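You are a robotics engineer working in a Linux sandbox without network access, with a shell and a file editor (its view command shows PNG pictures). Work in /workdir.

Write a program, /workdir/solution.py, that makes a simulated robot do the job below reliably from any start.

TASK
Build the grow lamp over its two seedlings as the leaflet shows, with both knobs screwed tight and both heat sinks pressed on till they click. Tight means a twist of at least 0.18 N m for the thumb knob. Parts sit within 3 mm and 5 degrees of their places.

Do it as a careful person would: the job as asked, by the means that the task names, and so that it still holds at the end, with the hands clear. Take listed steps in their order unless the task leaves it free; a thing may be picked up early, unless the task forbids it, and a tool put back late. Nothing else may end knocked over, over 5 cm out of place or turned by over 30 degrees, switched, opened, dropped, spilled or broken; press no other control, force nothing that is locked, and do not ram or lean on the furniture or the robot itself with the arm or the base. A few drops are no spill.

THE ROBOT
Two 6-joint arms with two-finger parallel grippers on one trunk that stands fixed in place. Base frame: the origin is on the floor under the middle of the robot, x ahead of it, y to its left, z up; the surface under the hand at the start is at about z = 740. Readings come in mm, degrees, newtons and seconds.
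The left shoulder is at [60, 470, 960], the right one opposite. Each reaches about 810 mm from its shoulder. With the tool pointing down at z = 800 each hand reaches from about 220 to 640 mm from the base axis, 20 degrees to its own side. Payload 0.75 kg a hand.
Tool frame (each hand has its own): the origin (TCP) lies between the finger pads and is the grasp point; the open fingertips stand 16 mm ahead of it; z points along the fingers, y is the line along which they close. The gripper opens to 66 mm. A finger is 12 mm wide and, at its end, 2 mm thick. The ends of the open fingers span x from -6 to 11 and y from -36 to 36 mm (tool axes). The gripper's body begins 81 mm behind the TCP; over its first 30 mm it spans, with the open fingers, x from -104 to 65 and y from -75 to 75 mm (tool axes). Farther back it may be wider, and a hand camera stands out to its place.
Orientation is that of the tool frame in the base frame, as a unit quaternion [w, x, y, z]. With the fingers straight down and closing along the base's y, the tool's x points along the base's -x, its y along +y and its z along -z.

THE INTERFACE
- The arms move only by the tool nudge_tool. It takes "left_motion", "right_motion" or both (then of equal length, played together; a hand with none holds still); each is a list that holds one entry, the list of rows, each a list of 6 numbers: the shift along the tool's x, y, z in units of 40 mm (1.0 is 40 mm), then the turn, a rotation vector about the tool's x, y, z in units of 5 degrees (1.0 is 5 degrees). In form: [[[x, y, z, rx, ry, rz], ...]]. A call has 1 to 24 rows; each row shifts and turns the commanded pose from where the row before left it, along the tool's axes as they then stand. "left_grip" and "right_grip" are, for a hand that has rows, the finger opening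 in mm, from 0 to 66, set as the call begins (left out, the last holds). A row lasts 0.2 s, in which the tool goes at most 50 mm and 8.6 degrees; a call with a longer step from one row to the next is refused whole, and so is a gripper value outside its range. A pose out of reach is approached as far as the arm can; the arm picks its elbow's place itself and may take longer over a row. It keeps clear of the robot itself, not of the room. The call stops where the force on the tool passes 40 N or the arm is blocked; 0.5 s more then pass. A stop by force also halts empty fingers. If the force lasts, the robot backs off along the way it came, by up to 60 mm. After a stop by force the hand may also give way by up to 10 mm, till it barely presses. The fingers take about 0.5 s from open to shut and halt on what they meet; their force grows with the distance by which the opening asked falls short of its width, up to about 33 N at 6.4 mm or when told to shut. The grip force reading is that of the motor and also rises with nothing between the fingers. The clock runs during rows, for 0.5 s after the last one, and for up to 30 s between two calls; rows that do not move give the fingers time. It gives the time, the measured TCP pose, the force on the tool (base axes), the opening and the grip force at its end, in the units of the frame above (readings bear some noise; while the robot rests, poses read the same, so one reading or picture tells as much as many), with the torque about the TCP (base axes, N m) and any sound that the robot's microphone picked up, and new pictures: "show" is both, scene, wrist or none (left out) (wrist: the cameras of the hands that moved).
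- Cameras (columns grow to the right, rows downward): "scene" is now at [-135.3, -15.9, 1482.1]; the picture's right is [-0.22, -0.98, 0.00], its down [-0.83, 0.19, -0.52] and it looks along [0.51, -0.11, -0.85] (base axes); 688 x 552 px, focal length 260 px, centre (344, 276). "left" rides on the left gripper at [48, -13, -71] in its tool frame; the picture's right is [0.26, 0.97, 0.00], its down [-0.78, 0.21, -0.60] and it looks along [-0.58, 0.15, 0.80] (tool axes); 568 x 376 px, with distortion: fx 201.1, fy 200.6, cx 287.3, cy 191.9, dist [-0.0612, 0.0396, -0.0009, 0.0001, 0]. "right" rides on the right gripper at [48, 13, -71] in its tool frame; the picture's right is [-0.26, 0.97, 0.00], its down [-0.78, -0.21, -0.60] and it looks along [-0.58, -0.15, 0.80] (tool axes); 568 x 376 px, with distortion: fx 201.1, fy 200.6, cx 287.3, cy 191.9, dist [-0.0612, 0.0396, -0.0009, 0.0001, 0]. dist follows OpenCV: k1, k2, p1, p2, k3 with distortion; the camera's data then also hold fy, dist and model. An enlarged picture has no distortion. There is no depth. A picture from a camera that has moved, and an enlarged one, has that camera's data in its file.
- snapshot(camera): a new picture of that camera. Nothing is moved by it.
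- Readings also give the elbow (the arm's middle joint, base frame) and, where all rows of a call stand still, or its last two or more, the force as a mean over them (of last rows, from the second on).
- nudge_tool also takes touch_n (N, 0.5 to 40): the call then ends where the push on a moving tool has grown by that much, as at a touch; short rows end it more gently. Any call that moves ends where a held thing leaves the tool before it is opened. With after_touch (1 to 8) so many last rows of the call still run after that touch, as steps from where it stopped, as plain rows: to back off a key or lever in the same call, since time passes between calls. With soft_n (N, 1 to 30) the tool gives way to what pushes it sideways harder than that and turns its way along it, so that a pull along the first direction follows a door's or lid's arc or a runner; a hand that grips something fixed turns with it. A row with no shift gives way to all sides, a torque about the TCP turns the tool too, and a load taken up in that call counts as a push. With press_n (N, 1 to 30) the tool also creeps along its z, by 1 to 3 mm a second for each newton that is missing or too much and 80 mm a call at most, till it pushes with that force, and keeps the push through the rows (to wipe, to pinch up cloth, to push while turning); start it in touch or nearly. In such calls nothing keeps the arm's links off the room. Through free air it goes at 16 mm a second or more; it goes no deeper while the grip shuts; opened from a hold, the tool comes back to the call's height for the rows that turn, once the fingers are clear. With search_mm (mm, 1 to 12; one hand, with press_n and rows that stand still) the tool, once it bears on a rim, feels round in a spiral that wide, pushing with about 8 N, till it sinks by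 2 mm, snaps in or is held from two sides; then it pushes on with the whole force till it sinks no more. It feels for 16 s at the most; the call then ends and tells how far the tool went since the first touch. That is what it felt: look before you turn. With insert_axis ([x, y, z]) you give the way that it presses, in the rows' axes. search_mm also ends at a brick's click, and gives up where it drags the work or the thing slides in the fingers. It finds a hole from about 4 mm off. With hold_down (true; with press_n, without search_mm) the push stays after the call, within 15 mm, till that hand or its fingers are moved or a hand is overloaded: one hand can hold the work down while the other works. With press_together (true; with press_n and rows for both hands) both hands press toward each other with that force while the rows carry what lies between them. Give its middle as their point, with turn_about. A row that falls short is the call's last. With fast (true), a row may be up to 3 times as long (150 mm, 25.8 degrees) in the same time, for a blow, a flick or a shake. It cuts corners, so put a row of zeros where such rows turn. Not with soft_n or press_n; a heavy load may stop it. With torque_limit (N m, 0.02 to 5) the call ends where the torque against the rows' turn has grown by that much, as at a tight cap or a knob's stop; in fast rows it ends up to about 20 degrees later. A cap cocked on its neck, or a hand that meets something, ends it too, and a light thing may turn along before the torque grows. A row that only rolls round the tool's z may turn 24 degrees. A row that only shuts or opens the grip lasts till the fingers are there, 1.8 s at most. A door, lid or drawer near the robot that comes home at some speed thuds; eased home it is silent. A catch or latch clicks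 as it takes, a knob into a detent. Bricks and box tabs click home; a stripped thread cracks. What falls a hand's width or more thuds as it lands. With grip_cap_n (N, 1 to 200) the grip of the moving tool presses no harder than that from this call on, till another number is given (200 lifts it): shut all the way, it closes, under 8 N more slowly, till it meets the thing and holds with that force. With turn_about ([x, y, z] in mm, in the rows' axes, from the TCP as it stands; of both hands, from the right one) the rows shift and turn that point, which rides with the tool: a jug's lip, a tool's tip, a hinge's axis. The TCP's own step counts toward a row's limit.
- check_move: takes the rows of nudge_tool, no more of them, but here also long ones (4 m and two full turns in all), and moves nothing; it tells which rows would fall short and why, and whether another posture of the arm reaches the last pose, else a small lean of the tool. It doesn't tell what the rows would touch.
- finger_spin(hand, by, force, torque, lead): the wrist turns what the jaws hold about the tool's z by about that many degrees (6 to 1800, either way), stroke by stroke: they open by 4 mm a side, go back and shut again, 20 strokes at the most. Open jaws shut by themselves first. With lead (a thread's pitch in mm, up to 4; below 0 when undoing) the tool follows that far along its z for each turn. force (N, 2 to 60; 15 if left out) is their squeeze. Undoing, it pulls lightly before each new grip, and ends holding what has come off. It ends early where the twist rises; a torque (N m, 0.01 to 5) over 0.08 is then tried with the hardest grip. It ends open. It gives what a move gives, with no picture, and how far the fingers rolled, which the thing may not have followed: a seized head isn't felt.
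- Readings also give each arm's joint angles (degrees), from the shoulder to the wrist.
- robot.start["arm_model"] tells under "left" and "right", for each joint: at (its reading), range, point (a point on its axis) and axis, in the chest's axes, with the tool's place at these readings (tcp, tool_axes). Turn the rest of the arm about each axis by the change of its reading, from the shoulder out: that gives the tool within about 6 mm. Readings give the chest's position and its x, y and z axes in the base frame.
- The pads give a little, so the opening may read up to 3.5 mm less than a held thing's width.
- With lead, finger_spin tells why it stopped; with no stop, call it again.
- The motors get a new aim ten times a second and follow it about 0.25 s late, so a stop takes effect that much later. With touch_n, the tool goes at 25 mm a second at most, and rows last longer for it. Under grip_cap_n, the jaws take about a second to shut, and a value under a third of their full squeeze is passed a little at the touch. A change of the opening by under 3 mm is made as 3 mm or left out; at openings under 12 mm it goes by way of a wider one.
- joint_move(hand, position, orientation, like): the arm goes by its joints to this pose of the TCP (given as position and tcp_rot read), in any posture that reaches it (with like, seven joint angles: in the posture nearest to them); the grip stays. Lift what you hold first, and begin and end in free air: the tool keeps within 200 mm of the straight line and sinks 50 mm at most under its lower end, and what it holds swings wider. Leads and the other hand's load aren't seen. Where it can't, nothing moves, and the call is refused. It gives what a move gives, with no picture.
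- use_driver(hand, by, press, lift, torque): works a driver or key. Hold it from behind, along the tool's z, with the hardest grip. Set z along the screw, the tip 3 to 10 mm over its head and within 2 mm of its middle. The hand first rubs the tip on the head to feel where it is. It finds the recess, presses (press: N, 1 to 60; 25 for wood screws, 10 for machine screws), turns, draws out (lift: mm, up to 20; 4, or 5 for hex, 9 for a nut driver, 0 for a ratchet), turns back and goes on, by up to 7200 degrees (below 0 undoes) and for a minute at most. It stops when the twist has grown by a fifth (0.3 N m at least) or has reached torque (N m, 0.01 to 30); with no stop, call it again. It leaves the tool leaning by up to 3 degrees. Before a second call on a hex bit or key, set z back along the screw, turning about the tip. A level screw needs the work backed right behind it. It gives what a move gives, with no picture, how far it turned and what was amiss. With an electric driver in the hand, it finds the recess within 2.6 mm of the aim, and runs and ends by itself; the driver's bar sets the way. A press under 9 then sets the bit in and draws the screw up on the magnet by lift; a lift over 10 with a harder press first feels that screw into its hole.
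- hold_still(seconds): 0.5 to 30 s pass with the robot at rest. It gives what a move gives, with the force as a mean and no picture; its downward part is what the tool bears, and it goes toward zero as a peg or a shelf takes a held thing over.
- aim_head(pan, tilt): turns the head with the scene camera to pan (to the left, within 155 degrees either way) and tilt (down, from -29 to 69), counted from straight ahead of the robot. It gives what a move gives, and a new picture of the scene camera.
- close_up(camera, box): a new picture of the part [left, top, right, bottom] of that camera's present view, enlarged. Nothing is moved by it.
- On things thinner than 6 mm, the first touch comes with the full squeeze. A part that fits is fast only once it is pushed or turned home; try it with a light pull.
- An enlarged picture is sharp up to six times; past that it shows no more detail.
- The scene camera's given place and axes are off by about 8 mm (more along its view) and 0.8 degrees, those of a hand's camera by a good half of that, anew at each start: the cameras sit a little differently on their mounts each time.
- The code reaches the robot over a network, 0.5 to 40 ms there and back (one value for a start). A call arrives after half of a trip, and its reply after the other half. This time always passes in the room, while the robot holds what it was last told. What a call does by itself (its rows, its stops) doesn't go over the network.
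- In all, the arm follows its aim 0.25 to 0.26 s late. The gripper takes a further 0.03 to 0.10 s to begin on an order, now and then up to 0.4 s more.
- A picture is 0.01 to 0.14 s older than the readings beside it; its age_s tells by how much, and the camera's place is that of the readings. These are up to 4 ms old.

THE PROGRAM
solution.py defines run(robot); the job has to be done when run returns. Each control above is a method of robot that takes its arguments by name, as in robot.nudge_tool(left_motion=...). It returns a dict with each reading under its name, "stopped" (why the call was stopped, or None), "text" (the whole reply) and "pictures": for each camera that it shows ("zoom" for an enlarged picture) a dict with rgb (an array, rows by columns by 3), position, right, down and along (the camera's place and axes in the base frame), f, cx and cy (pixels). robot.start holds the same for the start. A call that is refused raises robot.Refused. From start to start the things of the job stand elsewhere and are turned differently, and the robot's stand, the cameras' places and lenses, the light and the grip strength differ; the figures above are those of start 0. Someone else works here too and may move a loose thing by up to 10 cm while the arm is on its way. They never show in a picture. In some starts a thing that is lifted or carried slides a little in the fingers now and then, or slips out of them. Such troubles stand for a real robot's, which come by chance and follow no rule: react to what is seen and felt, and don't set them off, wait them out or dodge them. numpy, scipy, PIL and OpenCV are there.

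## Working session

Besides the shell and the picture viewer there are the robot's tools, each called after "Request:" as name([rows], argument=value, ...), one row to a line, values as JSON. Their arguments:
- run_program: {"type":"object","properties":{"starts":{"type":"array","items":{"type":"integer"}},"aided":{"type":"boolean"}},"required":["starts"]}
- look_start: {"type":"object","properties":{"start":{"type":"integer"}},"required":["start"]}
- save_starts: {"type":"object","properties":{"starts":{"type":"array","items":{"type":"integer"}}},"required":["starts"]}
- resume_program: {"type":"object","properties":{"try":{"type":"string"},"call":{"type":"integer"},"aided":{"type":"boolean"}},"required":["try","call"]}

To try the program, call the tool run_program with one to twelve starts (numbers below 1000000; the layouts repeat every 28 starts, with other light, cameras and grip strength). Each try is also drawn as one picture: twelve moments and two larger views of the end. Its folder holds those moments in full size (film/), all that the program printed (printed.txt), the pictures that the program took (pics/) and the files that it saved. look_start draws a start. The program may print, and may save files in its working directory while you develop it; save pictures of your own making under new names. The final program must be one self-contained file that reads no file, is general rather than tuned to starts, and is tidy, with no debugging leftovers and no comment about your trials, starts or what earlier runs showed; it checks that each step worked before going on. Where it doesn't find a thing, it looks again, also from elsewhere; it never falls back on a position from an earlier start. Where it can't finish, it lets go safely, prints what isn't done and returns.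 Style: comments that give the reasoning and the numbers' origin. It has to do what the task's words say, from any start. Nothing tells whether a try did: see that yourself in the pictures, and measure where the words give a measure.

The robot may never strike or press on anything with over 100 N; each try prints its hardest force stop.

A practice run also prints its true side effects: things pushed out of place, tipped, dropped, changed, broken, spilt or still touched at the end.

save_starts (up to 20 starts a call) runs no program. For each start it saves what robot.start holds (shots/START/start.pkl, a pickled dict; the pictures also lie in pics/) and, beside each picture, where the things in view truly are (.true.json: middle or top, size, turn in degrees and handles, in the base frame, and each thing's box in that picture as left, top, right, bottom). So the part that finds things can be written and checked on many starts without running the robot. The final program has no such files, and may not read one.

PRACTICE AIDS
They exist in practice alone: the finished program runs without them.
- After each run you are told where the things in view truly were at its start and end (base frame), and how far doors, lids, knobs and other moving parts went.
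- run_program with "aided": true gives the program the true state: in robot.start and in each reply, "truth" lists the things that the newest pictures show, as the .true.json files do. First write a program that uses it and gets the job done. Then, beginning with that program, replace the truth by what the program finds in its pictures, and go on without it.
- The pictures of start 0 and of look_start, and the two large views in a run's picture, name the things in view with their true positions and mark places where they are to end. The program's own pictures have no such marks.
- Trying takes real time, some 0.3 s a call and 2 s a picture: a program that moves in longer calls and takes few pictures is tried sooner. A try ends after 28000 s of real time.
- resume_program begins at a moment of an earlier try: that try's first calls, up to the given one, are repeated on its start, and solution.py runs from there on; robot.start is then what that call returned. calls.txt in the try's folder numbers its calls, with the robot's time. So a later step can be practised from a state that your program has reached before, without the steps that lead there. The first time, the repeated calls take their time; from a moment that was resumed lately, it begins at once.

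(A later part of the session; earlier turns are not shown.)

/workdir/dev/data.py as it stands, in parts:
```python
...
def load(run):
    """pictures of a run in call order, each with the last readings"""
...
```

```bash
cd /workdir && cat src/20_vision.py src/30_arm.py
```

```text
# ---------------------------------------------------------------- pictures and outline fitting

def camera_pose(picture):
    u, _, v = np.linalg.svd(np.column_stack([picture["right"], picture["down"], picture["along"]]))
    return pose(picture["position"], u @ v)


class View:
    """An enlarged (so undistorted) picture, with the camera's pose and whatever blocks its sight."""

    def __init__(self, picture, camera, blockers=()):
        self.rgb = picture["rgb"]
        self.lab = cv2.cvtColor(self.rgb.astype(np.float32) / 255, cv2.COLOR_RGB2Lab)
        self.f = picture["f"]
        self.middle = np.array([picture["cx"], picture["cy"]]) - 0.5
        self.size = np.array(self.rgb.shape[1::-1])
        self.camera = camera
        self.blocked = np.zeros(self.rgb.shape[:2], np.uint8)
        for corners in blockers:
            self.block(corners)

    def pixels(self, points, camera=None):
        seen = apply(inv(self.camera if camera is None else camera), points)
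        return self.middle + self.f * seen[..., :2] / np.maximum(seen[..., 2:], 5.0)

    def block(self, corners):
        """Mark the picture of a convex body as not to be trusted."""
        hull = cv2.convexHull(np.clip(self.pixels(corners), -2e4, 2e4).astype(np.int32))
        cv2.fillConvexPoly(self.blocked, hull, 1)

    def open_at(self, uv):
        x, y = np.clip(np.round(uv), 0, self.size - 1).astype(int).T
        return (uv > 3).all(1) & (uv < self.size - 4).all(1) & (self.blocked[y, x] == 0)

    def on_plane(self, uv, height):
        ray = self.camera[:3, :3] @ np.append((np.asarray(uv) - self.middle) / self.f, 1)
        return self.camera[:3, 3] + ray * (height - self.camera[2, 3]) / ray[2]

    def scale(self, point):
        """Pixels per mm at that point."""
        return self.f / max(apply(inv(self.camera), point)[2], 20.0)

    def outline(self, shape, m, others=()):
        """The edges of the shape at pose m that this view shows: samples, pixels, outward normals."""
        eye = self.camera[:3, 3]
        edges = shape.edges(apply(inv(m), eye))
        points = apply(m, edges.at)
        uv = self.pixels(points)
        keep = self.open_at(uv)
        for other, where in others:
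            keep[keep] = ~other.hides(apply(inv(where), points[keep]), apply(inv(where), eye))
        edges, points, uv = edges.only(keep), points[keep], uv[keep]
        along = self.pixels(points + 0.05 * edges.along @ m[:3, :3].T) - uv
        normal = along[:, ::-1] * (1, -1) / (norm(along, axis=1)[:, None] + 1e-9)
        outward = self.pixels(points + 0.05 * edges.out @ m[:3, :3].T) - uv
        return edges, uv, normal * np.where((normal * outward).sum(1) < 0, -1, 1)[:, None]

    def find_edges(self, edges, uv, normal, span):
        """Look span pixels either way along each normal; gives the offsets and strengths of the best steps."""
        steps = np.arange(-span - 2, span + 2.01, 0.5)
        profile = 0
        for aside in (-2, -1, 0, 1, 2):
            at = (uv + aside * normal[:, ::-1] * (1, -1))[:, None] + steps[:, None] * normal[:, None]
            profile = profile + cv2.remap(self.lab, at.astype(np.float32), None, cv2.INTER_LINEAR,
                                          borderMode=cv2.BORDER_REPLICATE) / 5
        change, steps = profile[:, :-4] - profile[:, 4:], steps[2:-2]
        # Against other things a part's colour says which way the step must go; a crease may go either way.
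        strength = np.where(edges.hue.any(1)[:, None], np.maximum((change * edges.hue[:, None]).sum(2), 0),
                            norm(change, axis=2))
        peak = np.zeros(strength.shape, bool)
        peak[:, 1:-1] = (strength[:, 1:-1] >= strength[:, 2:]) & (strength[:, 1:-1] > strength[:, :-2])
        best = np.clip((np.sqrt(strength) * peak * np.exp(-(steps / span) ** 2)).argmax(1), 1, len(steps) - 2)
        a, b, c = (strength[np.arange(len(uv)), best + k] for k in (-1, 0, 1))
        offset = steps[best] + 0.25 * np.clip((a - c) / np.minimum(a - 2 * b + c, -1e-6), -2, 2)
        return offset, b * peak[np.arange(len(uv)), best]

    def search(self, shape, guesses, radius, others=()):
        """Slide the outline at each guessed pose over the picture by up to radius mm; gives the best pose."""
        scale = self.scale(guesses[0][:3, 3])
        shrink = max(1.0, 0.8 * scale, radius * scale / 30)
        small = cv2.resize(cv2.GaussianBlur(self.lab, (0, 0), 0.7 * shrink), None, fx=1 / shrink, fy=1 / shrink)
        reach = int(radius * scale / shrink) + 1
        slope = [cv2.copyMakeBorder(cv2.Sobel(small, cv2.CV_32F, dx, 1 - dx) / 4, *[reach + 1] * 4, cv2.BORDER_CONSTANT)
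                 for dx in (1, 0)]
        maps, best = {}, (-np.inf, guesses[0])
        for m in guesses:
            edges, uv, normal = self.outline(shape, m, others)
            total = np.zeros((2 * reach + 1,) * 2, np.float32)
            sector = np.round(np.arctan2(normal[:, 1], normal[:, 0]) * 8 / np.pi).astype(int) % 16
            for (x, y), k, hue, weight in zip(np.round((uv + 0.5) / shrink + 0.5).astype(int), sector, edges.hue,
                                              edges.weight):
                key = (k, *hue)
                if key not in maps:
                    c, s = np.cos(k * np.pi / 8), np.sin(k * np.pi / 8)
                    across, along = -(c * slope[0] + s * slope[1]), c * slope[1] - s * slope[0]
                    step = np.maximum(across @ hue, 0) if hue.any() else norm(across, axis=2)
                    maps[key] = np.tanh(np.maximum(step - norm(along, axis=2), 0) / 5).astype(np.float32)
                total += weight * maps[key][y:y + 2 * reach + 1, x:x + 2 * reach + 1]
            total /= edges.weight.sum() + 3
            if len(uv) and total.max() > best[0]:
                shift = (np.array(np.unravel_index(total.argmax(), total.shape))[::-1] - reach) * shrink
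                anchor = apply(m, edges.at.mean(0))
                best = total.max(), shifted(m, self.on_plane(self.pixels(anchor) + shift, anchor[2]) - anchor)
        return best[1]


def edge_weights(edges, offset, strength, span):
    """Faint edges and those far off the outline count for little."""
    return edges.weight * np.clip(strength / 8, 0, 1) / (1 + (offset / (0.3 * span)) ** 2) ** 2


def fit(views, shape, start, freedom, spans=(2.5, 1.5, 1.0, 0.7), others=(), prior=None):
    """Refine a pose till the shape's edges lie on those in the views.

    freedom is how far the pose may be from the prior (shifts, turns; in the part's axes), spans how far
    edges are sought in each round (mm). Gives the pose and the share of the outline that is matched.
    """
    m, prior, stiffness = start, start if prior is None else prior, np.diag(1 / np.square(freedom, dtype=float))
    share = 0.0
    for span_mm in spans:
        found = []
        for view in views:
            edges, uv, normal = view.outline(shape, m, others)
            if len(uv):
                span = max(2.0, span_mm * view.scale(m[:3, 3]))
                offset, strength = view.find_edges(edges, uv, normal, span)
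                found.append((view, edges, uv + offset[:, None] * normal, normal, strength, span))
        if not found:
            return m, 0.0
        for _ in range(3):
            drift = inv(prior) @ m
            lhs, rhs = stiffness.copy(), -stiffness @ np.r_[drift[:3, 3], turn_of(drift[:3, :3])]
            matched = total = 0
            for view, edges, target, normal, strength, span in found:
                miss = [((view.pixels(apply(m @ pose(d[:3], d[3:]), edges.at)) - target) * normal).sum(1)
                        for d in np.vstack([np.zeros(6), 0.01 * np.eye(6)])]
                slope = (np.column_stack(miss[1:]) - miss[0][:, None]) / 0.01
                # Neighbouring samples err alike, so each is taken as good to half a search span only.
                weight = edge_weights(edges, miss[0], strength, span) / (0.5 * span) ** 2
                lhs += slope.T @ (weight[:, None] * slope)
                rhs -= slope.T @ (weight * miss[0])
                matched += edges.weight[(np.abs(miss[0]) < 0.55 * span) & (strength > 2.5)].sum()
                total += edges.weight.sum()
            step = np.linalg.solve(lhs, rhs)
            m, share = m @ pose(step[:3], step[3:]), matched / (total + 3)
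    return m, share


# ---------------------------------------------------------------- the arms

UPPER_ARM, FOREARM, HAND = np.array([60.0, 0.0, 300.0]), 300.0, 199.8  # from arm_model
JOINT_LOW = np.array([-170, -100, 2, -170, -100, -170.0])  # arm_model's ranges, less a margin
JOINT_HIGH = np.array([170, 66, 172, 170, 120, 170.0])
STRETCH = 598.0  # shoulder to wrist; the links add up to 606, and the aim must be free to lead
# A sliding joint trails its aim by this much (degrees); the shoulder's share grows with the arm's reach.
FRICTION = np.array([0.13, 0.0, 0.40, 0.22, 0.22, 0.18])
SHOULDER_FRICTION = 0.0022  # degrees per mm of reach
SLIP = np.array([0.05, 0.09, 0.10, 0.12, 0.12, 0.12])  # scatter of where a joint sticks again (degrees)


def about_y(angle):
    c, s = np.cos(np.radians(angle)), np.sin(np.radians(angle))
    return np.array([[c, 0, s], [0, 1, 0], [-s, 0, c]])


def about_z(angle):
    c, s = np.cos(np.radians(angle)), np.sin(np.radians(angle))
    return np.array([[c, -s, 0], [s, c, 0], [0, 0, 1]])


class Arm:
    """One arm. Poses given to it and read from it are true ones, with the joints' zero errors taken out.

    The controller's aim can't be read, so it is tracked here. Each joint trails that aim by its
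    friction and sags a little; moves lead the aim by the one and learn the other as they go.
    """

    def __init__(self, rig, name):
        self.rig, self.name = rig, name
        self.sign = 1 if name == "right" else -1
        model = rig.robot.start["arm_model"][name]
        self.shoulder = np.array(model["point"][1]) + np.round(rig.robot.start["chest position"])
        self.zero = np.zeros(6)  # true joint angles less read ones
        self.bias = np.array([0, -0.4, 0.1, 0, -0.2, 0])  # aim less angle, friction aside
        self.way = np.zeros(6)  # -1 to 1: which way each joint last slid
        self.read(rig.robot.start)
        self.aim = self.chain(self.q)[2]
        self.nominal_mount = inv(self.aim) @ camera_pose(rig.robot.start["pictures"][name])
        self.mount = self.nominal_mount
        self.opening = 66.0

    def chain(self, q):
        """Joint points, joint axes and tool pose at these angles."""
        s = self.sign
        swing = about_z(s * q[0])
        elbow = self.shoulder + swing @ about_y(q[1]) @ UPPER_ARM
        fore = swing @ about_y(q[1] + q[2])
        wrist = elbow + FOREARM * fore[:, 2]
        hand = fore @ about_z(s * q[3]) @ about_y(q[4])
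        points = np.array([self.shoulder, self.shoulder, elbow, wrist, wrist, wrist])
        axes = np.array([s * UP, swing[:, 1], swing[:, 1], s * fore[:, 2], hand[:, 1], s * hand[:, 2]])
        return points, axes, pose(wrist + HAND * hand[:, 2], hand @ about_z(s * q[5]))

    def solve(self, m):
        """Joint angles for a pose, elbow up and wrist bent down; out of reach, the arm is stretched."""
        x, y, z = m[:3, 3] - HAND * m[:3, 2] - self.shoulder
        upper, span = norm(UPPER_ARM), norm([x, y, z])
        bend = np.arccos(np.clip((span ** 2 - upper ** 2 - FOREARM ** 2) / (2 * upper * FOREARM), -1, 1))
        lift = np.arctan2(np.hypot(x, y), z) - np.arctan2(FOREARM * np.sin(bend), upper + FOREARM * np.cos(bend))
        crook = np.arctan2(UPPER_ARM[0], UPPER_ARM[2])
        swing, q1, q2 = np.degrees([np.arctan2(y, x), lift - crook, bend + crook])
        r = (about_z(swing) @ about_y(q1 + q2)).T @ m[:3, :3]
        q3, q4, q5 = np.degrees([np.arctan2(r[1, 2], r[0, 2]), np.arccos(np.clip(r[2, 2], -1, 1)),
                                 np.arctan2(r[2, 1], -r[2, 0])])
        return np.array([self.sign * swing, q1, q2, self.sign * q3, q4, self.sign * q5])

    def angles(self, m):
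        """The read angles at which the tool truly stands at m."""
        return self.solve(m) - self.zero

    def true_pose(self, q):
        return self.chain(q + self.zero)[2]

    def slack(self, m):
        """How far inside its reach (mm) and joint ranges (degrees) the arm is at m; below 0 it can't."""
        if norm(m[:3, 3] - HAND * m[:3, 2] - self.shoulder) > STRETCH + 6:
            return -10.0
        q = self.angles(m)
        span = norm(self.chain(q)[0][3] - self.shoulder)
        # The wrist is kept well bent and the forearm little rolled: a straight wrist flips over.
        return min(STRETCH - span, *(q - JOINT_LOW), *(JOINT_HIGH - q), q[4] - 15, 75 - abs(q[3]))

    def read(self, reply):
        """Fuse the readings of pose (0.1 mm, 0.12 degrees) and joints (0.1 degrees) into joint angles."""
        q = np.delete(np.array(reply[self.name + "_joint angles"], float), 2)
        w, x, y, z = reply[self.name + "_tcp_rot"]
        points, axes, m = self.chain(q)
        miss = np.r_[(reply[self.name + "_position"] - m[:3, 3]) / 0.1,
                     turn_of(Rotation.from_quat([x, y, z, w]).as_matrix() @ m[:3, :3].T) / 0.12, np.zeros(6)]
        slope = np.vstack([np.radians(np.cross(axes, m[:3, 3] - points).T) / 0.1, axes.T / 0.12, np.eye(6) / 0.1])
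        self.q = q + np.linalg.lstsq(slope, miss, rcond=None)[0]
        self.gap = reply[self.name + "_finger_gap"]

    @property
    def tool(self):
        return self.true_pose(self.q)

    def send(self, aims, **options):
        """Play a list of aim poses as rows; ends at the first stop and tells why."""
        for first in range(0, len(aims), 24):
            rows, before = [], self.aim
            for aim in aims[first:first + 24]:
                step = inv(before) @ aim
                rows.append([*map(float, step[:3, 3] / 40), *map(float, turn_of(step[:3, :3]) / 5)])
                before = aim
            reply = self.rig.call("nudge_tool", **{self.name + "_motion": [rows], self.name + "_grip": self.opening},
                                  **options)
            self.aim = before
            if reply["stopped"] or "out of reach" in reply["text"]:
                self.aim = self.chain(self.q)[2]
                return reply["stopped"] or "out of reach"
        return None

    def follow(self, path, pace=30.0, free=True, rest=0, **options):
        """Go through a list of joint angles at up to pace mm a row, easing in and out."""
        path = np.array([self.q] + list(path))
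        fine = np.vstack([path[:1]] + [np.linspace(a, b, int(np.abs(b - a).max() / 2) + 2)[1:]
                                       for a, b in zip(path, path[1:])])
        poses = [self.chain(q)[2] for q in fine]
        # A degree of turn counts as 5 mm, which keeps 30 mm rows within 6 degrees.
        way = np.cumsum([0] + [max(norm(b[:3, 3] - a[:3, 3]), 5 * norm(turn_of(a[:3, :3].T @ b[:3, :3]))) + 1e-6
                               for a, b in zip(poses, poses[1:])])
        steps = []
        while sum(steps) < way[-1]:
            count = len(steps) + 1
            steps = [min(pace, 4 * 2.2 ** i, 2.5 * 2.0 ** (count - 1 - i)) for i in range(count)]
        marks = np.cumsum(steps) * way[-1] / sum(steps)
        start, before, aims = self.q, self.q, []
        self.way *= 0.6  # a joint that is not needed is eased, or it would creep on
        for q in np.column_stack([np.interp(marks, way, column) for column in fine.T]):
            self.way = np.clip(self.way + (q - before) / 0.03, -1, 1)
            friction = FRICTION.copy()
            friction[1] = SHOULDER_FRICTION * norm((self.chain(q)[0][3] - self.shoulder)[:2])
            aims.append(self.chain(q + self.bias + self.way * friction)[2])
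            before = q
        stop = self.send(aims + aims[-1:] * rest, **options)
        if free and not stop:
            driven = (np.abs(self.way) > 0.9) & (np.abs(before - start) > 0.02)
            self.bias += 0.8 * driven * np.clip(before - self.q, -1, 1)
        return stop

    def line(self, goal, pace=15.0, **options):
        """Straight to a pose."""
        here = self.tool
        count = int(max(norm(goal[:3, 3] - here[:3, 3]) / 10, norm(turn_of(here[:3, :3].T @ goal[:3, :3])) / 3)) + 1
        return self.follow([self.angles(between(here, goal, (i + 1) / count)) for i in range(count)], pace, **options)

    def settle(self, goal, point=(0, 0, 0), side=0.5, height=1.5, tilt=0.7, spin=1.0, tries=5):
        """Bring that point of the tool to where the goal pose has it, within these tolerances.

        Every joint that slides adds its own scatter, so only those move that are worth it.
        """
        weight = 1 / np.array([side, side, height, tilt, tilt, spin])
        for left in range(tries, -1, -1):
            points, axes, here = self.chain(self.q + self.zero)
            miss = weight * np.r_[apply(goal, point) - apply(here, point), turn_of(goal[:3, :3] @ here[:3, :3].T)]
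            worst = max(norm(miss[:2]), *np.abs(miss[2:]))
            if worst < 1 or not left:
                return worst
            slope = weight[:, None] * np.vstack([np.radians(np.cross(axes, apply(here, point) - points).T), axes.T])
            options = []
            for used in list(itertools.product((0, 1), repeat=6))[1:]:
                part = slope * used
                step = np.linalg.solve(part.T @ part + 0.3 * np.eye(6), part.T @ miss)
                options.append((norm(miss - part @ step) ** 2 + 0.5 * norm(part * SLIP) ** 2, used, step))
            self.follow([self.q + min(options)[2]])

    def grip(self, opening, force=200, rows=1):
        self.opening = float(opening)
        self.send([self.aim] * rows, grip_cap_n=force)
        return self.gap
```

```bash
cd /workdir && cat dev/stub.py dev/data.py dev/sheet.py dev/an5.py; cat dev/geo2.py; ls start0 start0/pics; cat start0/pics/000_scene.true.json 2>/dev/null | head -c 3000
```

```text
import pickle,time
np.set_printoptions(precision=2,suppress=True,linewidth=200)
def camera_pose(p):
    u,_,v=np.linalg.svd(np.column_stack([p['right'],p['down'],p['along']])); return pose(p['position'],u@v)
class Rig0:
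    def __init__(s,robot):
        s.robot=robot; s.arms={}; s.log=[]; s.last=robot.start
        s.arms={h:Arm(s,h) for h in('left','right')}
    def call(s,name,**k):
        r=getattr(s.robot,name)(**k)
        if 'left_position' in r:
            s.last=r
            for a in s.arms.values(): a.read(r)
        s.log.append((name,k,{a:b for a,b in r.items() if a!='pictures'},{a:{x:y for x,y in b.items() if x!='rgb'} for a,b in r.get('pictures',{}).items()},{h:a.aim for h,a in s.arms.items()}))
        return r
    def zoom(s,a,P,half):
        C=a.tool@a.mount; c=apply(inv(C),P); f=201.1; u=287.3+f*c[0]/c[2]; v=191.9+f*c[1]/c[2]
        hv=min(f*half/c[2],188); hu=hv*568/376; u=min(max(u,hu),568-hu); v=min(max(v,hv),376-hv)
        return s.call('close_up',camera=a.name,box=[float(u-hu),float(v-hv),float(u+hu),float(v+hv)])
    def save(s): pickle.dump(s.log,open('log.pkl','wb'))
import pickle,glob,json,cv2,numpy as np
def load(run):
    """pictures of a run in call order, each with the last readings"""
    L=pickle.load(open(run+'/log.pkl','rb'))
    files=sorted(f for f in glob.glob(run+'/pics/*.png') if not f.split('/')[-1].startswith('000_'))
    out=[];last=None;i=0
    for name,k,r,pics,cmd in L:
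        if 'left_position' in r: last=r
        n=len(pics); fs=files[i:i+n]; i+=n
        for c,p in pics.items():
            f=[x for x in fs if x.endswith(c+'.png')][0]
            out.append(dict(file=f,cam=k.get('camera',c),kind=c,pic=p,read=last,cmd=cmd,truth=r.get('truth')))
    return out
import sys,cv2,numpy as np
# sheet.py out cols scale files...
out,cols,sc=sys.argv[1],int(sys.argv[2]),float(sys.argv[3])
ims=[cv2.imread(f) for f in sys.argv[4:]]
ims=[cv2.resize(i,None,fx=sc,fy=sc,interpolation=cv2.INTER_AREA if sc<1 else cv2.INTER_CUBIC) for i in ims]
H=max(i.shape[0] for i in ims);W=max(i.shape[1] for i in ims)
rows=-(-len(ims)//cols)
S=np.zeros((rows*H,cols*W,3),np.uint8)
for k,(i,f) in enumerate(zip(ims,sys.argv[4:])):
    y,x=k//cols*H,k%cols*W
    S[y:y+i.shape[0],x:x+i.shape[1]]=i
    cv2.putText(S,f.split('/')[-1][:-4],(x+3,y+12),0,0.4,(0,255,255),1)
cv2.imwrite(out,S)
import sys,pickle
exec(open('../src/00_head.py').read()+open('../src/30_arm.py').read()+open('stub.py').read())
class Fake:
    start=pickle.load(open('../shots/0/start.pkl','rb'))
def series(run,h):
    g=Rig0(Fake); a=g.arms[h]; out=[]
    for name,k,r,pics,aims in pickle.load(open(run+'/log.pkl','rb')):
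        if 'left_position' not in r: continue
        a.read(r); aim=aims[h].copy(); rows=k.get(h+'_motion',[[]])[0]
        for row in rows: aim=aim@pose(np.array(row[:3])*40,np.array(row[3:])*5)
        out.append((a.q.copy(),a.solve(aim),len(rows),r['time']))
    return out
if __name__=='__main__':
    S=series('../runs/008_start0','right'); im=np.full((800,1350,3),255,np.uint8)
    for j in range(6):
        ox,oy=j%3*450+225,j//3*400+200; sx=[400,100,170,200,200,200][j]
        cv2.line(im,(ox-220,oy),(ox+220,oy),(200,200,200)); cv2.line(im,(ox,oy-190),(ox,oy+190),(200,200,200))
        for t in np.arange(-2,2.1,.5):
            if abs(t*sx)<220: cv2.putText(im,'%.1f'%t,(int(ox+t*sx)-10,oy+190),0,.35,(0,0,0))
        for (q0,c0,n0,t0),(q1,c1,n,t1) in zip(S,S[1:]):
            if 0<n<=2:
                x,y=c1[j]-q0[j],q1[j]-q0[j]
                if abs(x*sx)<220 and abs(y*sx)<190: cv2.circle(im,(int(ox+x*sx),int(oy-y*sx)),2,(0,0,255) if c1[j]>c0[j] else (255,0,0),-1)
    cv2.imwrite('../pics/a.png',im)
from kin0 import *
import geo1,data,pickle
from geo1 import G,W,model,edges,inside
G.update({'t': 14.5, 'rx': 98.6, 'ry': 41.5, 'rz': 21.5, 'so': 14.5, 'sx': 118, 'hx': 52, 'hr': 18.1, 'sr': 4.05, 'bx': 118.0, 'ox': 110.8, 'oy': -9.55, 'oa': -1.3, 'si': 10.35})
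P=pickle.load(open('poses1.pkl','rb'))
from scipy.optimize import least_squares
def ik_near(h,M,q):
    f=lambda x:(lambda A:np.r_[A[:3,3]-M[:3,3],3*logR(A[:3,:3]@M[:3,:3].T)])(chain(h,x)[2])
    return least_squares(f,q).x
for run in('006_start0','006_start28'):
  for h in('right','left'):
    O=[]
    for d,Cr,Ct,n,r in P:
        if r!=run or d['cam']!=h: continue
        q=q6(d['read'],h); pts,ax,M=chain(h,q)
        qc=ik_near(h,T(d['cmd'][h][1],d['cmd'][h][0]),q)
        Mr=T(q2R(d['read'][h+'_tcp_rot']),d['read'][h+'_position'])
        com=M[:3,3]-110*M[:3,2]-15*M[:3,0]
        masses=[(0.8,(pts[1]+pts[2])/2,1),(0.7,(pts[2]+pts[3])/2,3),(1.0,com,5)]
        tau=np.array([sum(m*np.cross(c-pts[j],[0,0,-9.81e-3])@ax[j] for m,c,k in masses if k>=j) for j in range(6)])
        O.append(dict(v=view(d),Cr=Cr,Ct=Ct,n=n,pts=pts,ax=ax,M=M,tau=tau,dq=qc-q,Mr=Mr))
    print(run,h,'fk err',np.abs([o['M'][:3,3]-o['Mr'][:3,3] for o in O]).max(0),np.abs([logR(o['M'][:3,:3]@o['Mr'][:3,:3].T) for o in O]).max(0))
    def cam(o,x):
        dq=x[:6]+x[12:18]*o['tau']+x[18:24]*np.tanh(o['dq']/0.1)
        D=np.eye(4)
        for j in range(6):
            R=rv(o['ax'][j]*dq[j]); D=D@T(R,o['pts'][j]-R@o['pts'][j])
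        return T(rv(x[27:30]),x[24:27])@D@o['Mr']@delta(x[6:12])@inv(o['Mr'])@o['Cr']
    for name,pr in(('offsets',[3]*6+[5]*3+[.5]*3+[1e-4]*12+[1]*3+[1e-3,1e-3,.01]),('all',[3]*6+[5]*3+[.5]*3+[1]*12+[1]*3+[1e-3,1e-3,.01])):
        pr=np.array(pr,float)
        def f(x): return np.concatenate([((o['v'].pix(tf(inv(cam(o,x))@W,o['E']))-o['u'])).ravel()*.3 for o in O if o['n']>160]+[x/pr])
        for o in O:
            M=inv(o['Ct'])@W; E=model(inv(M)[:3,3]); q,n,st=search(o['v'],M,E,2); u=o['v'].pix(tf(M,E[:,:3])); ok=(st>3)&(np.linalg.norm(q-u,axis=1)<1)
            o['E']=E[ok][::10,:3]; o['u']=u[ok][::10]
        x=least_squares(f,np.zeros(30),loss='soft_l1',x_scale=pr).x
        print(name,'dq',x[:6],'cam',x[6:12],'\n  sag',x[12:18],'play',x[18:24],x[24:27])
        print('  px',np.array([np.sqrt(((o['v'].pix(tf(inv(cam(o,x))@W,o['E']))-o['u'])**2).sum(1).mean()) for o in O if o['n']>160]).round(1))
print(np.array([o['tau'] for o in O[:4]]),np.array([o['dq'] for o in O[:10]]))
start0:
pics

start0/pics:
000_left.json
000_left.png
000_right.json
000_right.png
000_scene.json
000_scene.png
```

View /workdir/start0/pics/000_scene.png

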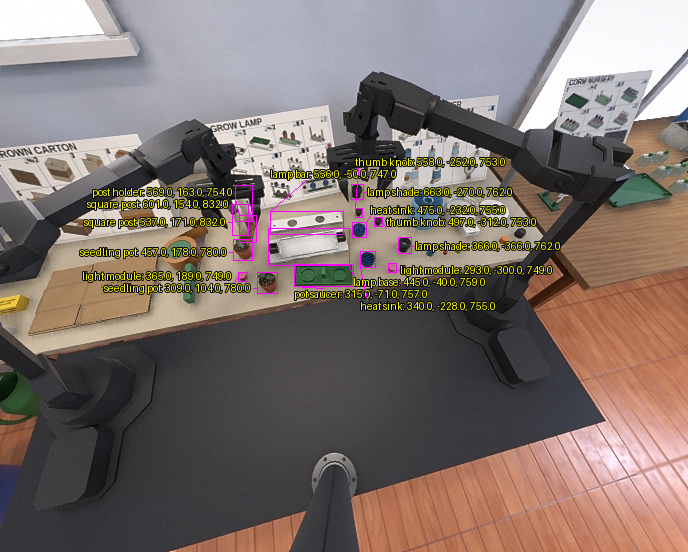

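```bash
cd /workdir && cat dev/e4.py; cat shots/0/pics/000_scene.true.json | python3 -c "
import json,sys
d=json.load(sys.stdin)
for t in d['things']: print(t)
print({k:v for k,v in d.items() if k!='things'})"; ls runs/008_start0/pics runs/005_start0/pics; tail -40 runs/008_start0/calls.txt
```

```text
def run(robot):
  g=Rig0(robot); L,R=g.arms['left'],g.arms['right']; out=open('out.txt','w')
  try:
    R.zero=np.array([-0.62,0.08,-0.17,1.75,0.34,-0.05]); L.zero=np.array([-0.15,0.39,-0.33,0.51,-0.34,-2.33])
    R.mount=R.mount@pose((0,0,0)); 
    def P(*a): print(*a,file=out)
    def go(a,m,tag=''):
        a.follow([a.angles(m)]); e0=a.tool[:3,3]-m[:3,3]; n=len(g.log); ok=a.settle(m); P(tag,e0,'->',a.tool[:3,3]-m[:3,3],turn_of(a.tool[:3,:3]@m[:3,:3].T),len(g.log)-n,ok)
    def down(a,m,tag=''):
        a.line(m); e0=a.tool[:3,3]-m[:3,3]; n=len(g.log); ok=a.settle(m); P(tag,e0,'->',a.tool[:3,3]-m[:3,3],turn_of(a.tool[:3,:3]@m[:3,:3].T),len(g.log)-n,ok)
    for a,o,s,items in((R,L,1,[('knob',(558,-252,759),0,0,29),('shade',(366,-366,771),0,0,46),('module',(293,-300,758),0,0,26),('sink',(340,-228,759),-30,0,48),('saucer',(315,-71,766),-12,0,12)]),
                   (L,R,-1,[('pot',(309,104,783),0,0,52),('post',(537,171,875),-14,0,20)])):
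        go(a,tool_pose((300,-250*s,1000)),'home')
        go(o,tool_pose((300,300*s,1000)),'ohome')
        for name,p,hd,ln,w in items:
            look=tool_pose((330,105*s,960),-90*s+15*s,50)
            go(o,look,'look')
            m=tool_pose(p,hd,ln); a.opening=66 if w>40 else 50
            go(a,raised(m,100),name+' over'); down(a,raised(m,45),'near'); g.zoom(a,m[:3,3]-[0,0,5],60 if name!='saucer' else 130)
            down(a,m,'at'); P('gap',a.grip(0,15 if name=='pot' else 200,6),g.last[a.name+'_finger_force'])
            a.line(raised(m,100)); P('lift',a.tool[:3,3]-raised(m,100)[:3,3],a.gap)
            g.zoom(a,a.tool[:3,3]+[0,0,-10],60)
            hi=tool_pose((330,-40*s,1010 if name=='post' else 985),hd*0,0)
            if name=='saucer': hi=tool_pose((330,-80*s,985),90,0)
            if name=='post': go(a,tool_pose((400,140,1000)))
            go(a,hi,'show'); g.zoom(o,hi[:3,3]+[0,0,-3],36 if name!='pot' else 60)
            if name=='post': g.zoom(o,hi[:3,3]+[0,0,25],25); g.zoom(o,hi[:3,3]+[0,0,-50],95)
            elif name=='saucer': g.zoom(o,hi[:3,3]+[0,0,-10],70)
            elif name!='pot':
                go(a,tool_pose(hi[:3,3],90*s,65),'under'); g.zoom(o,a.tool[:3,3]+5*a.tool[:3,2],36); go(a,hi)
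            if name=='post': go(a,tool_pose((400,140,1000)))
            go(a,raised(m,100),'back'); down(a,raised(m,25)); down(a,raised(m,0.5),'set'); a.grip(66 if w>40 else 50,200,4); a.line(raised(m,100))
            P(a.lag)
            go(a,tool_pose((300,-250*s,1000)),'home')
  finally:
    g.save(); out.close()
{'name': 'lamp base', 'centre': [445.0, -40.0, 759.0], 'size': [272.0, 100.0, 38.0], 'yaw': -90.0, 'tilt': 0, 'foot_top_z': [740.0, 778.0], 'box': [268, 228, 349, 265]}
{'name': 'pot saucer', 'centre': [315.0, -71.0, 757.0], 'size': [190.0, 76.0, 34.0], 'yaw': -102.0, 'tilt': 0, 'foot_top_z': [740.0, 774.0], 'handles': [[315.0, -71.0, 764.0]], 'box': [294, 264, 353, 286]}
{'name': 'lamp bar', 'centre': [556.0, -50.0, 747.0], 'size': [268.0, 52.0, 14.0], 'yaw': -91.0, 'tilt': 0, 'foot_top_z': [740.0, 754.0], 'box': [270, 211, 343, 234]}
{'name': 'square post', 'centre': [537.0, 171.0, 832.0], 'size': [20.0, 20.0, 164.0], 'yaw': -104.0, 'tilt': 0, 'foot_top_z': [750.0, 914.0], 'box': [232, 204, 248, 235]}
{'name': 'seedling pot', 'centre': [309.0, 104.0, 780.0], 'size': [53.0, 53.0, 80.0], 'yaw': 62.0, 'tilt': 0, 'foot_top_z': [740.0, 820.0], 'box': [257, 272, 277, 293]}
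{'name': 'lamp shade', 'centre': [663.0, -270.0, 762.0], 'size': [46.0, 46.0, 44.0], 'yaw': -71.0, 'tilt': 0, 'foot_top_z': [740.0, 784.0], 'box': [351, 184, 363, 199]}
{'name': 'light module', 'centre': [365.0, 189.0, 749.0], 'size': [26.0, 26.0, 18.0], 'yaw': 5.0, 'tilt': 0, 'foot_top_z': [740.0, 758.0], 'box': [238, 272, 247, 281]}
{'name': 'square post', 'centre': [601.0, 154.0, 832.0], 'size': [20.0, 20.0, 164.0], 'yaw': -104.0, 'tilt': 0, 'foot_top_z': [750.0, 914.0], 'box': [235, 185, 252, 221]}
{'name': 'seedling pot', 'centre': [457.0, 178.0, 780.0], 'size': [53.0, 53.0, 80.0], 'yaw': -167.0, 'tilt': 0, 'foot_top_z': [740.0, 820.0], 'box': [233, 239, 252, 260]}
{'name': 'lamp shade', 'centre': [366.0, -366.0, 762.0], 'size': [46.0, 46.0, 44.0], 'yaw': 135.0, 'tilt': 0, 'foot_top_z': [740.0, 784.0], 'box': [398, 237, 411, 253]}
{'name': 'light module', 'centre': [293.0, -300.0, 749.0], 'size': [26.0, 26.0, 18.0], 'yaw': 141.0, 'tilt': 0, 'foot_top_z': [740.0, 758.0], 'box': [388, 263, 396, 272]}
{'name': 'thumb knob', 'centre': [497.0, -312.0, 753.0], 'size': [29.0, 29.0, 26.0], 'yaw': 81.0, 'tilt': 0, 'foot_top_z': [740.0, 766.0], 'box': [374, 217, 382, 226]}
{'name': 'heat sink', 'centre': [475.0, -232.0, 755.0], 'size': [48.0, 48.0, 31.0], 'yaw': -110.0, 'tilt': 0, 'foot_top_z': [740.0, 771.0], 'box': [352, 222, 366, 237]}
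{'name': 'thumb knob', 'centre': [558.0, -252.0, 753.0], 'size': [29.0, 29.0, 26.0], 'yaw': 113.0, 'tilt': 0, 'foot_top_z': [740.0, 766.0], 'box': [355, 208, 362, 217]}
{'name': 'heat sink', 'centre': [340.0, -228.0, 755.0], 'size': [48.0, 48.0, 31.0], 'yaw': 150.0, 'tilt': 0, 'foot_top_z': [740.0, 771.0], 'box': [360, 251, 375, 267]}
{'name': 'post holder', 'centre': [569.0, 163.0, 754.0], 'size': [44.0, 116.0, 28.0], 'yaw': -104.0, 'tilt': 0, 'foot_top_z': [740.0, 768.0], 'box': [239, 215, 256, 242]}
{'time_s': 0.0}
runs/005_start0/pics:
000_left.json
000_left.png
000_right.json
000_right.png
000_scene.json
000_scene.png
005_right.json
005_right.png
007_zoom.json
007_zoom.png
009_right.json
009_right.png
010_zoom.json
010_zoom.png
011_right.json
011_right.png
013_zoom.json
013_zoom.png
014_right.json
014_right.png
015_zoom.json
015_zoom.png
016_right.json
016_right.png
017_zoom.json
017_zoom.png
018_right.json
018_right.png
020_zoom.json
020_zoom.png
021_right.json
021_right.png
022_zoom.json
022_zoom.png
023_right.json
023_right.png
024_zoom.json
024_zoom.png
025_right.json
025_right.png
027_zoom.json
027_zoom.png
028_right.json
028_right.png
029_zoom.json
029_zoom.png
031_left.json
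031_left.png
033_zoom.json
033_zoom.png
034_left.json
034_left.png
035_zoom.json
035_zoom.png
037_left.json
037_left.png
038_zoom.json
038_zoom.png

runs/008_start0/pics:
000_left.json
000_left.png
000_right.json
000_right.png
000_scene.json
000_scene.png
043_zoom.json
043_zoom.png
052_zoom.json
052_zoom.png
062_zoom.json
062_zoom.png
073_zoom.json
073_zoom.png
144_zoom.json
144_zoom.png
149_zoom.json
149_zoom.png
158_zoom.json
158_zoom.png
168_zoom.json
168_zoom.png
220_zoom.json
220_zoom.png
231_zoom.json
231_zoom.png
240_zoom.json
240_zoom.png
250_zoom.json
250_zoom.png
302_zoom.json
302_zoom.png
313_zoom.json
313_zoom.png
321_zoom.json
321_zoom.png
331_zoom.json
331_zoom.png
392_zoom.json
392_zoom.png
403_zoom.json
403_zoom.png
411_zoom.json
411_zoom.png
412_zoom.json
412_zoom.png
470_zoom.json
470_zoom.png
478_zoom.json
478_zoom.png
487_zoom.json
487_zoom.png
523_zoom.json
523_zoom.png
530_zoom.json
530_zoom.png
546_zoom.json
546_zoom.png
547_zoom.json
547_zoom.png
548_zoom.json
548_zoom.png
492 567.4 s nudge_tool
493 568.1 s nudge_tool
494 569.0 s nudge_tool
495 569.7 s nudge_tool
496 570.5 s nudge_tool
497 570.5 s close_up
498 570.5 s close_up
499 570.5 s close_up
500 572.8 s nudge_tool
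501 573.9 s nudge_tool
502 574.7 s nudge_tool
503 575.6 s nudge_tool
504 576.3 s nudge_tool
505 577.0 s nudge_tool
506 577.7 s nudge_tool
507 580.2 s nudge_tool
508 581.2 s nudge_tool
509 582.1 s nudge_tool
510 583.0 s nudge_tool
511 583.8 s nudge_tool
512 584.8 s nudge_tool
513 585.5 s nudge_tool
514 587.6 s nudge_tool
515 588.7 s nudge_tool
516 589.8 s nudge_tool
517 590.8 s nudge_tool
518 591.7 s nudge_tool
519 592.4 s nudge_tool
520 593.3 s nudge_tool
521 594.8 s nudge_tool
522 595.6 s nudge_tool
523 597.5 s nudge_tool
524 600.0 s nudge_tool
525 603.4 s nudge_tool
526 604.5 s nudge_tool
527 605.4 s nudge_tool
528 606.1 s nudge_tool
529 606.9 s nudge_tool
530 607.6 s nudge_tool
531 608.6 s nudge_tool
```

```bash
cd /workdir && python3 dev/sheet.py pics/a.png 3 0.8 runs/008_start0/pics/{144,149,158,168,220,231,240,250,302,313,321,331}_zoom.png && python3 dev/sheet.py pics/b.png 3 0.8 runs/008_start0/pics/{043,062,392,403,411,412,470,478,523,530,547,548}_zoom.png && python3 dev/sheet.py pics/c.png 3 0.8 runs/005_start0/pics/*_zoom.png
```

```text
(no output)
```

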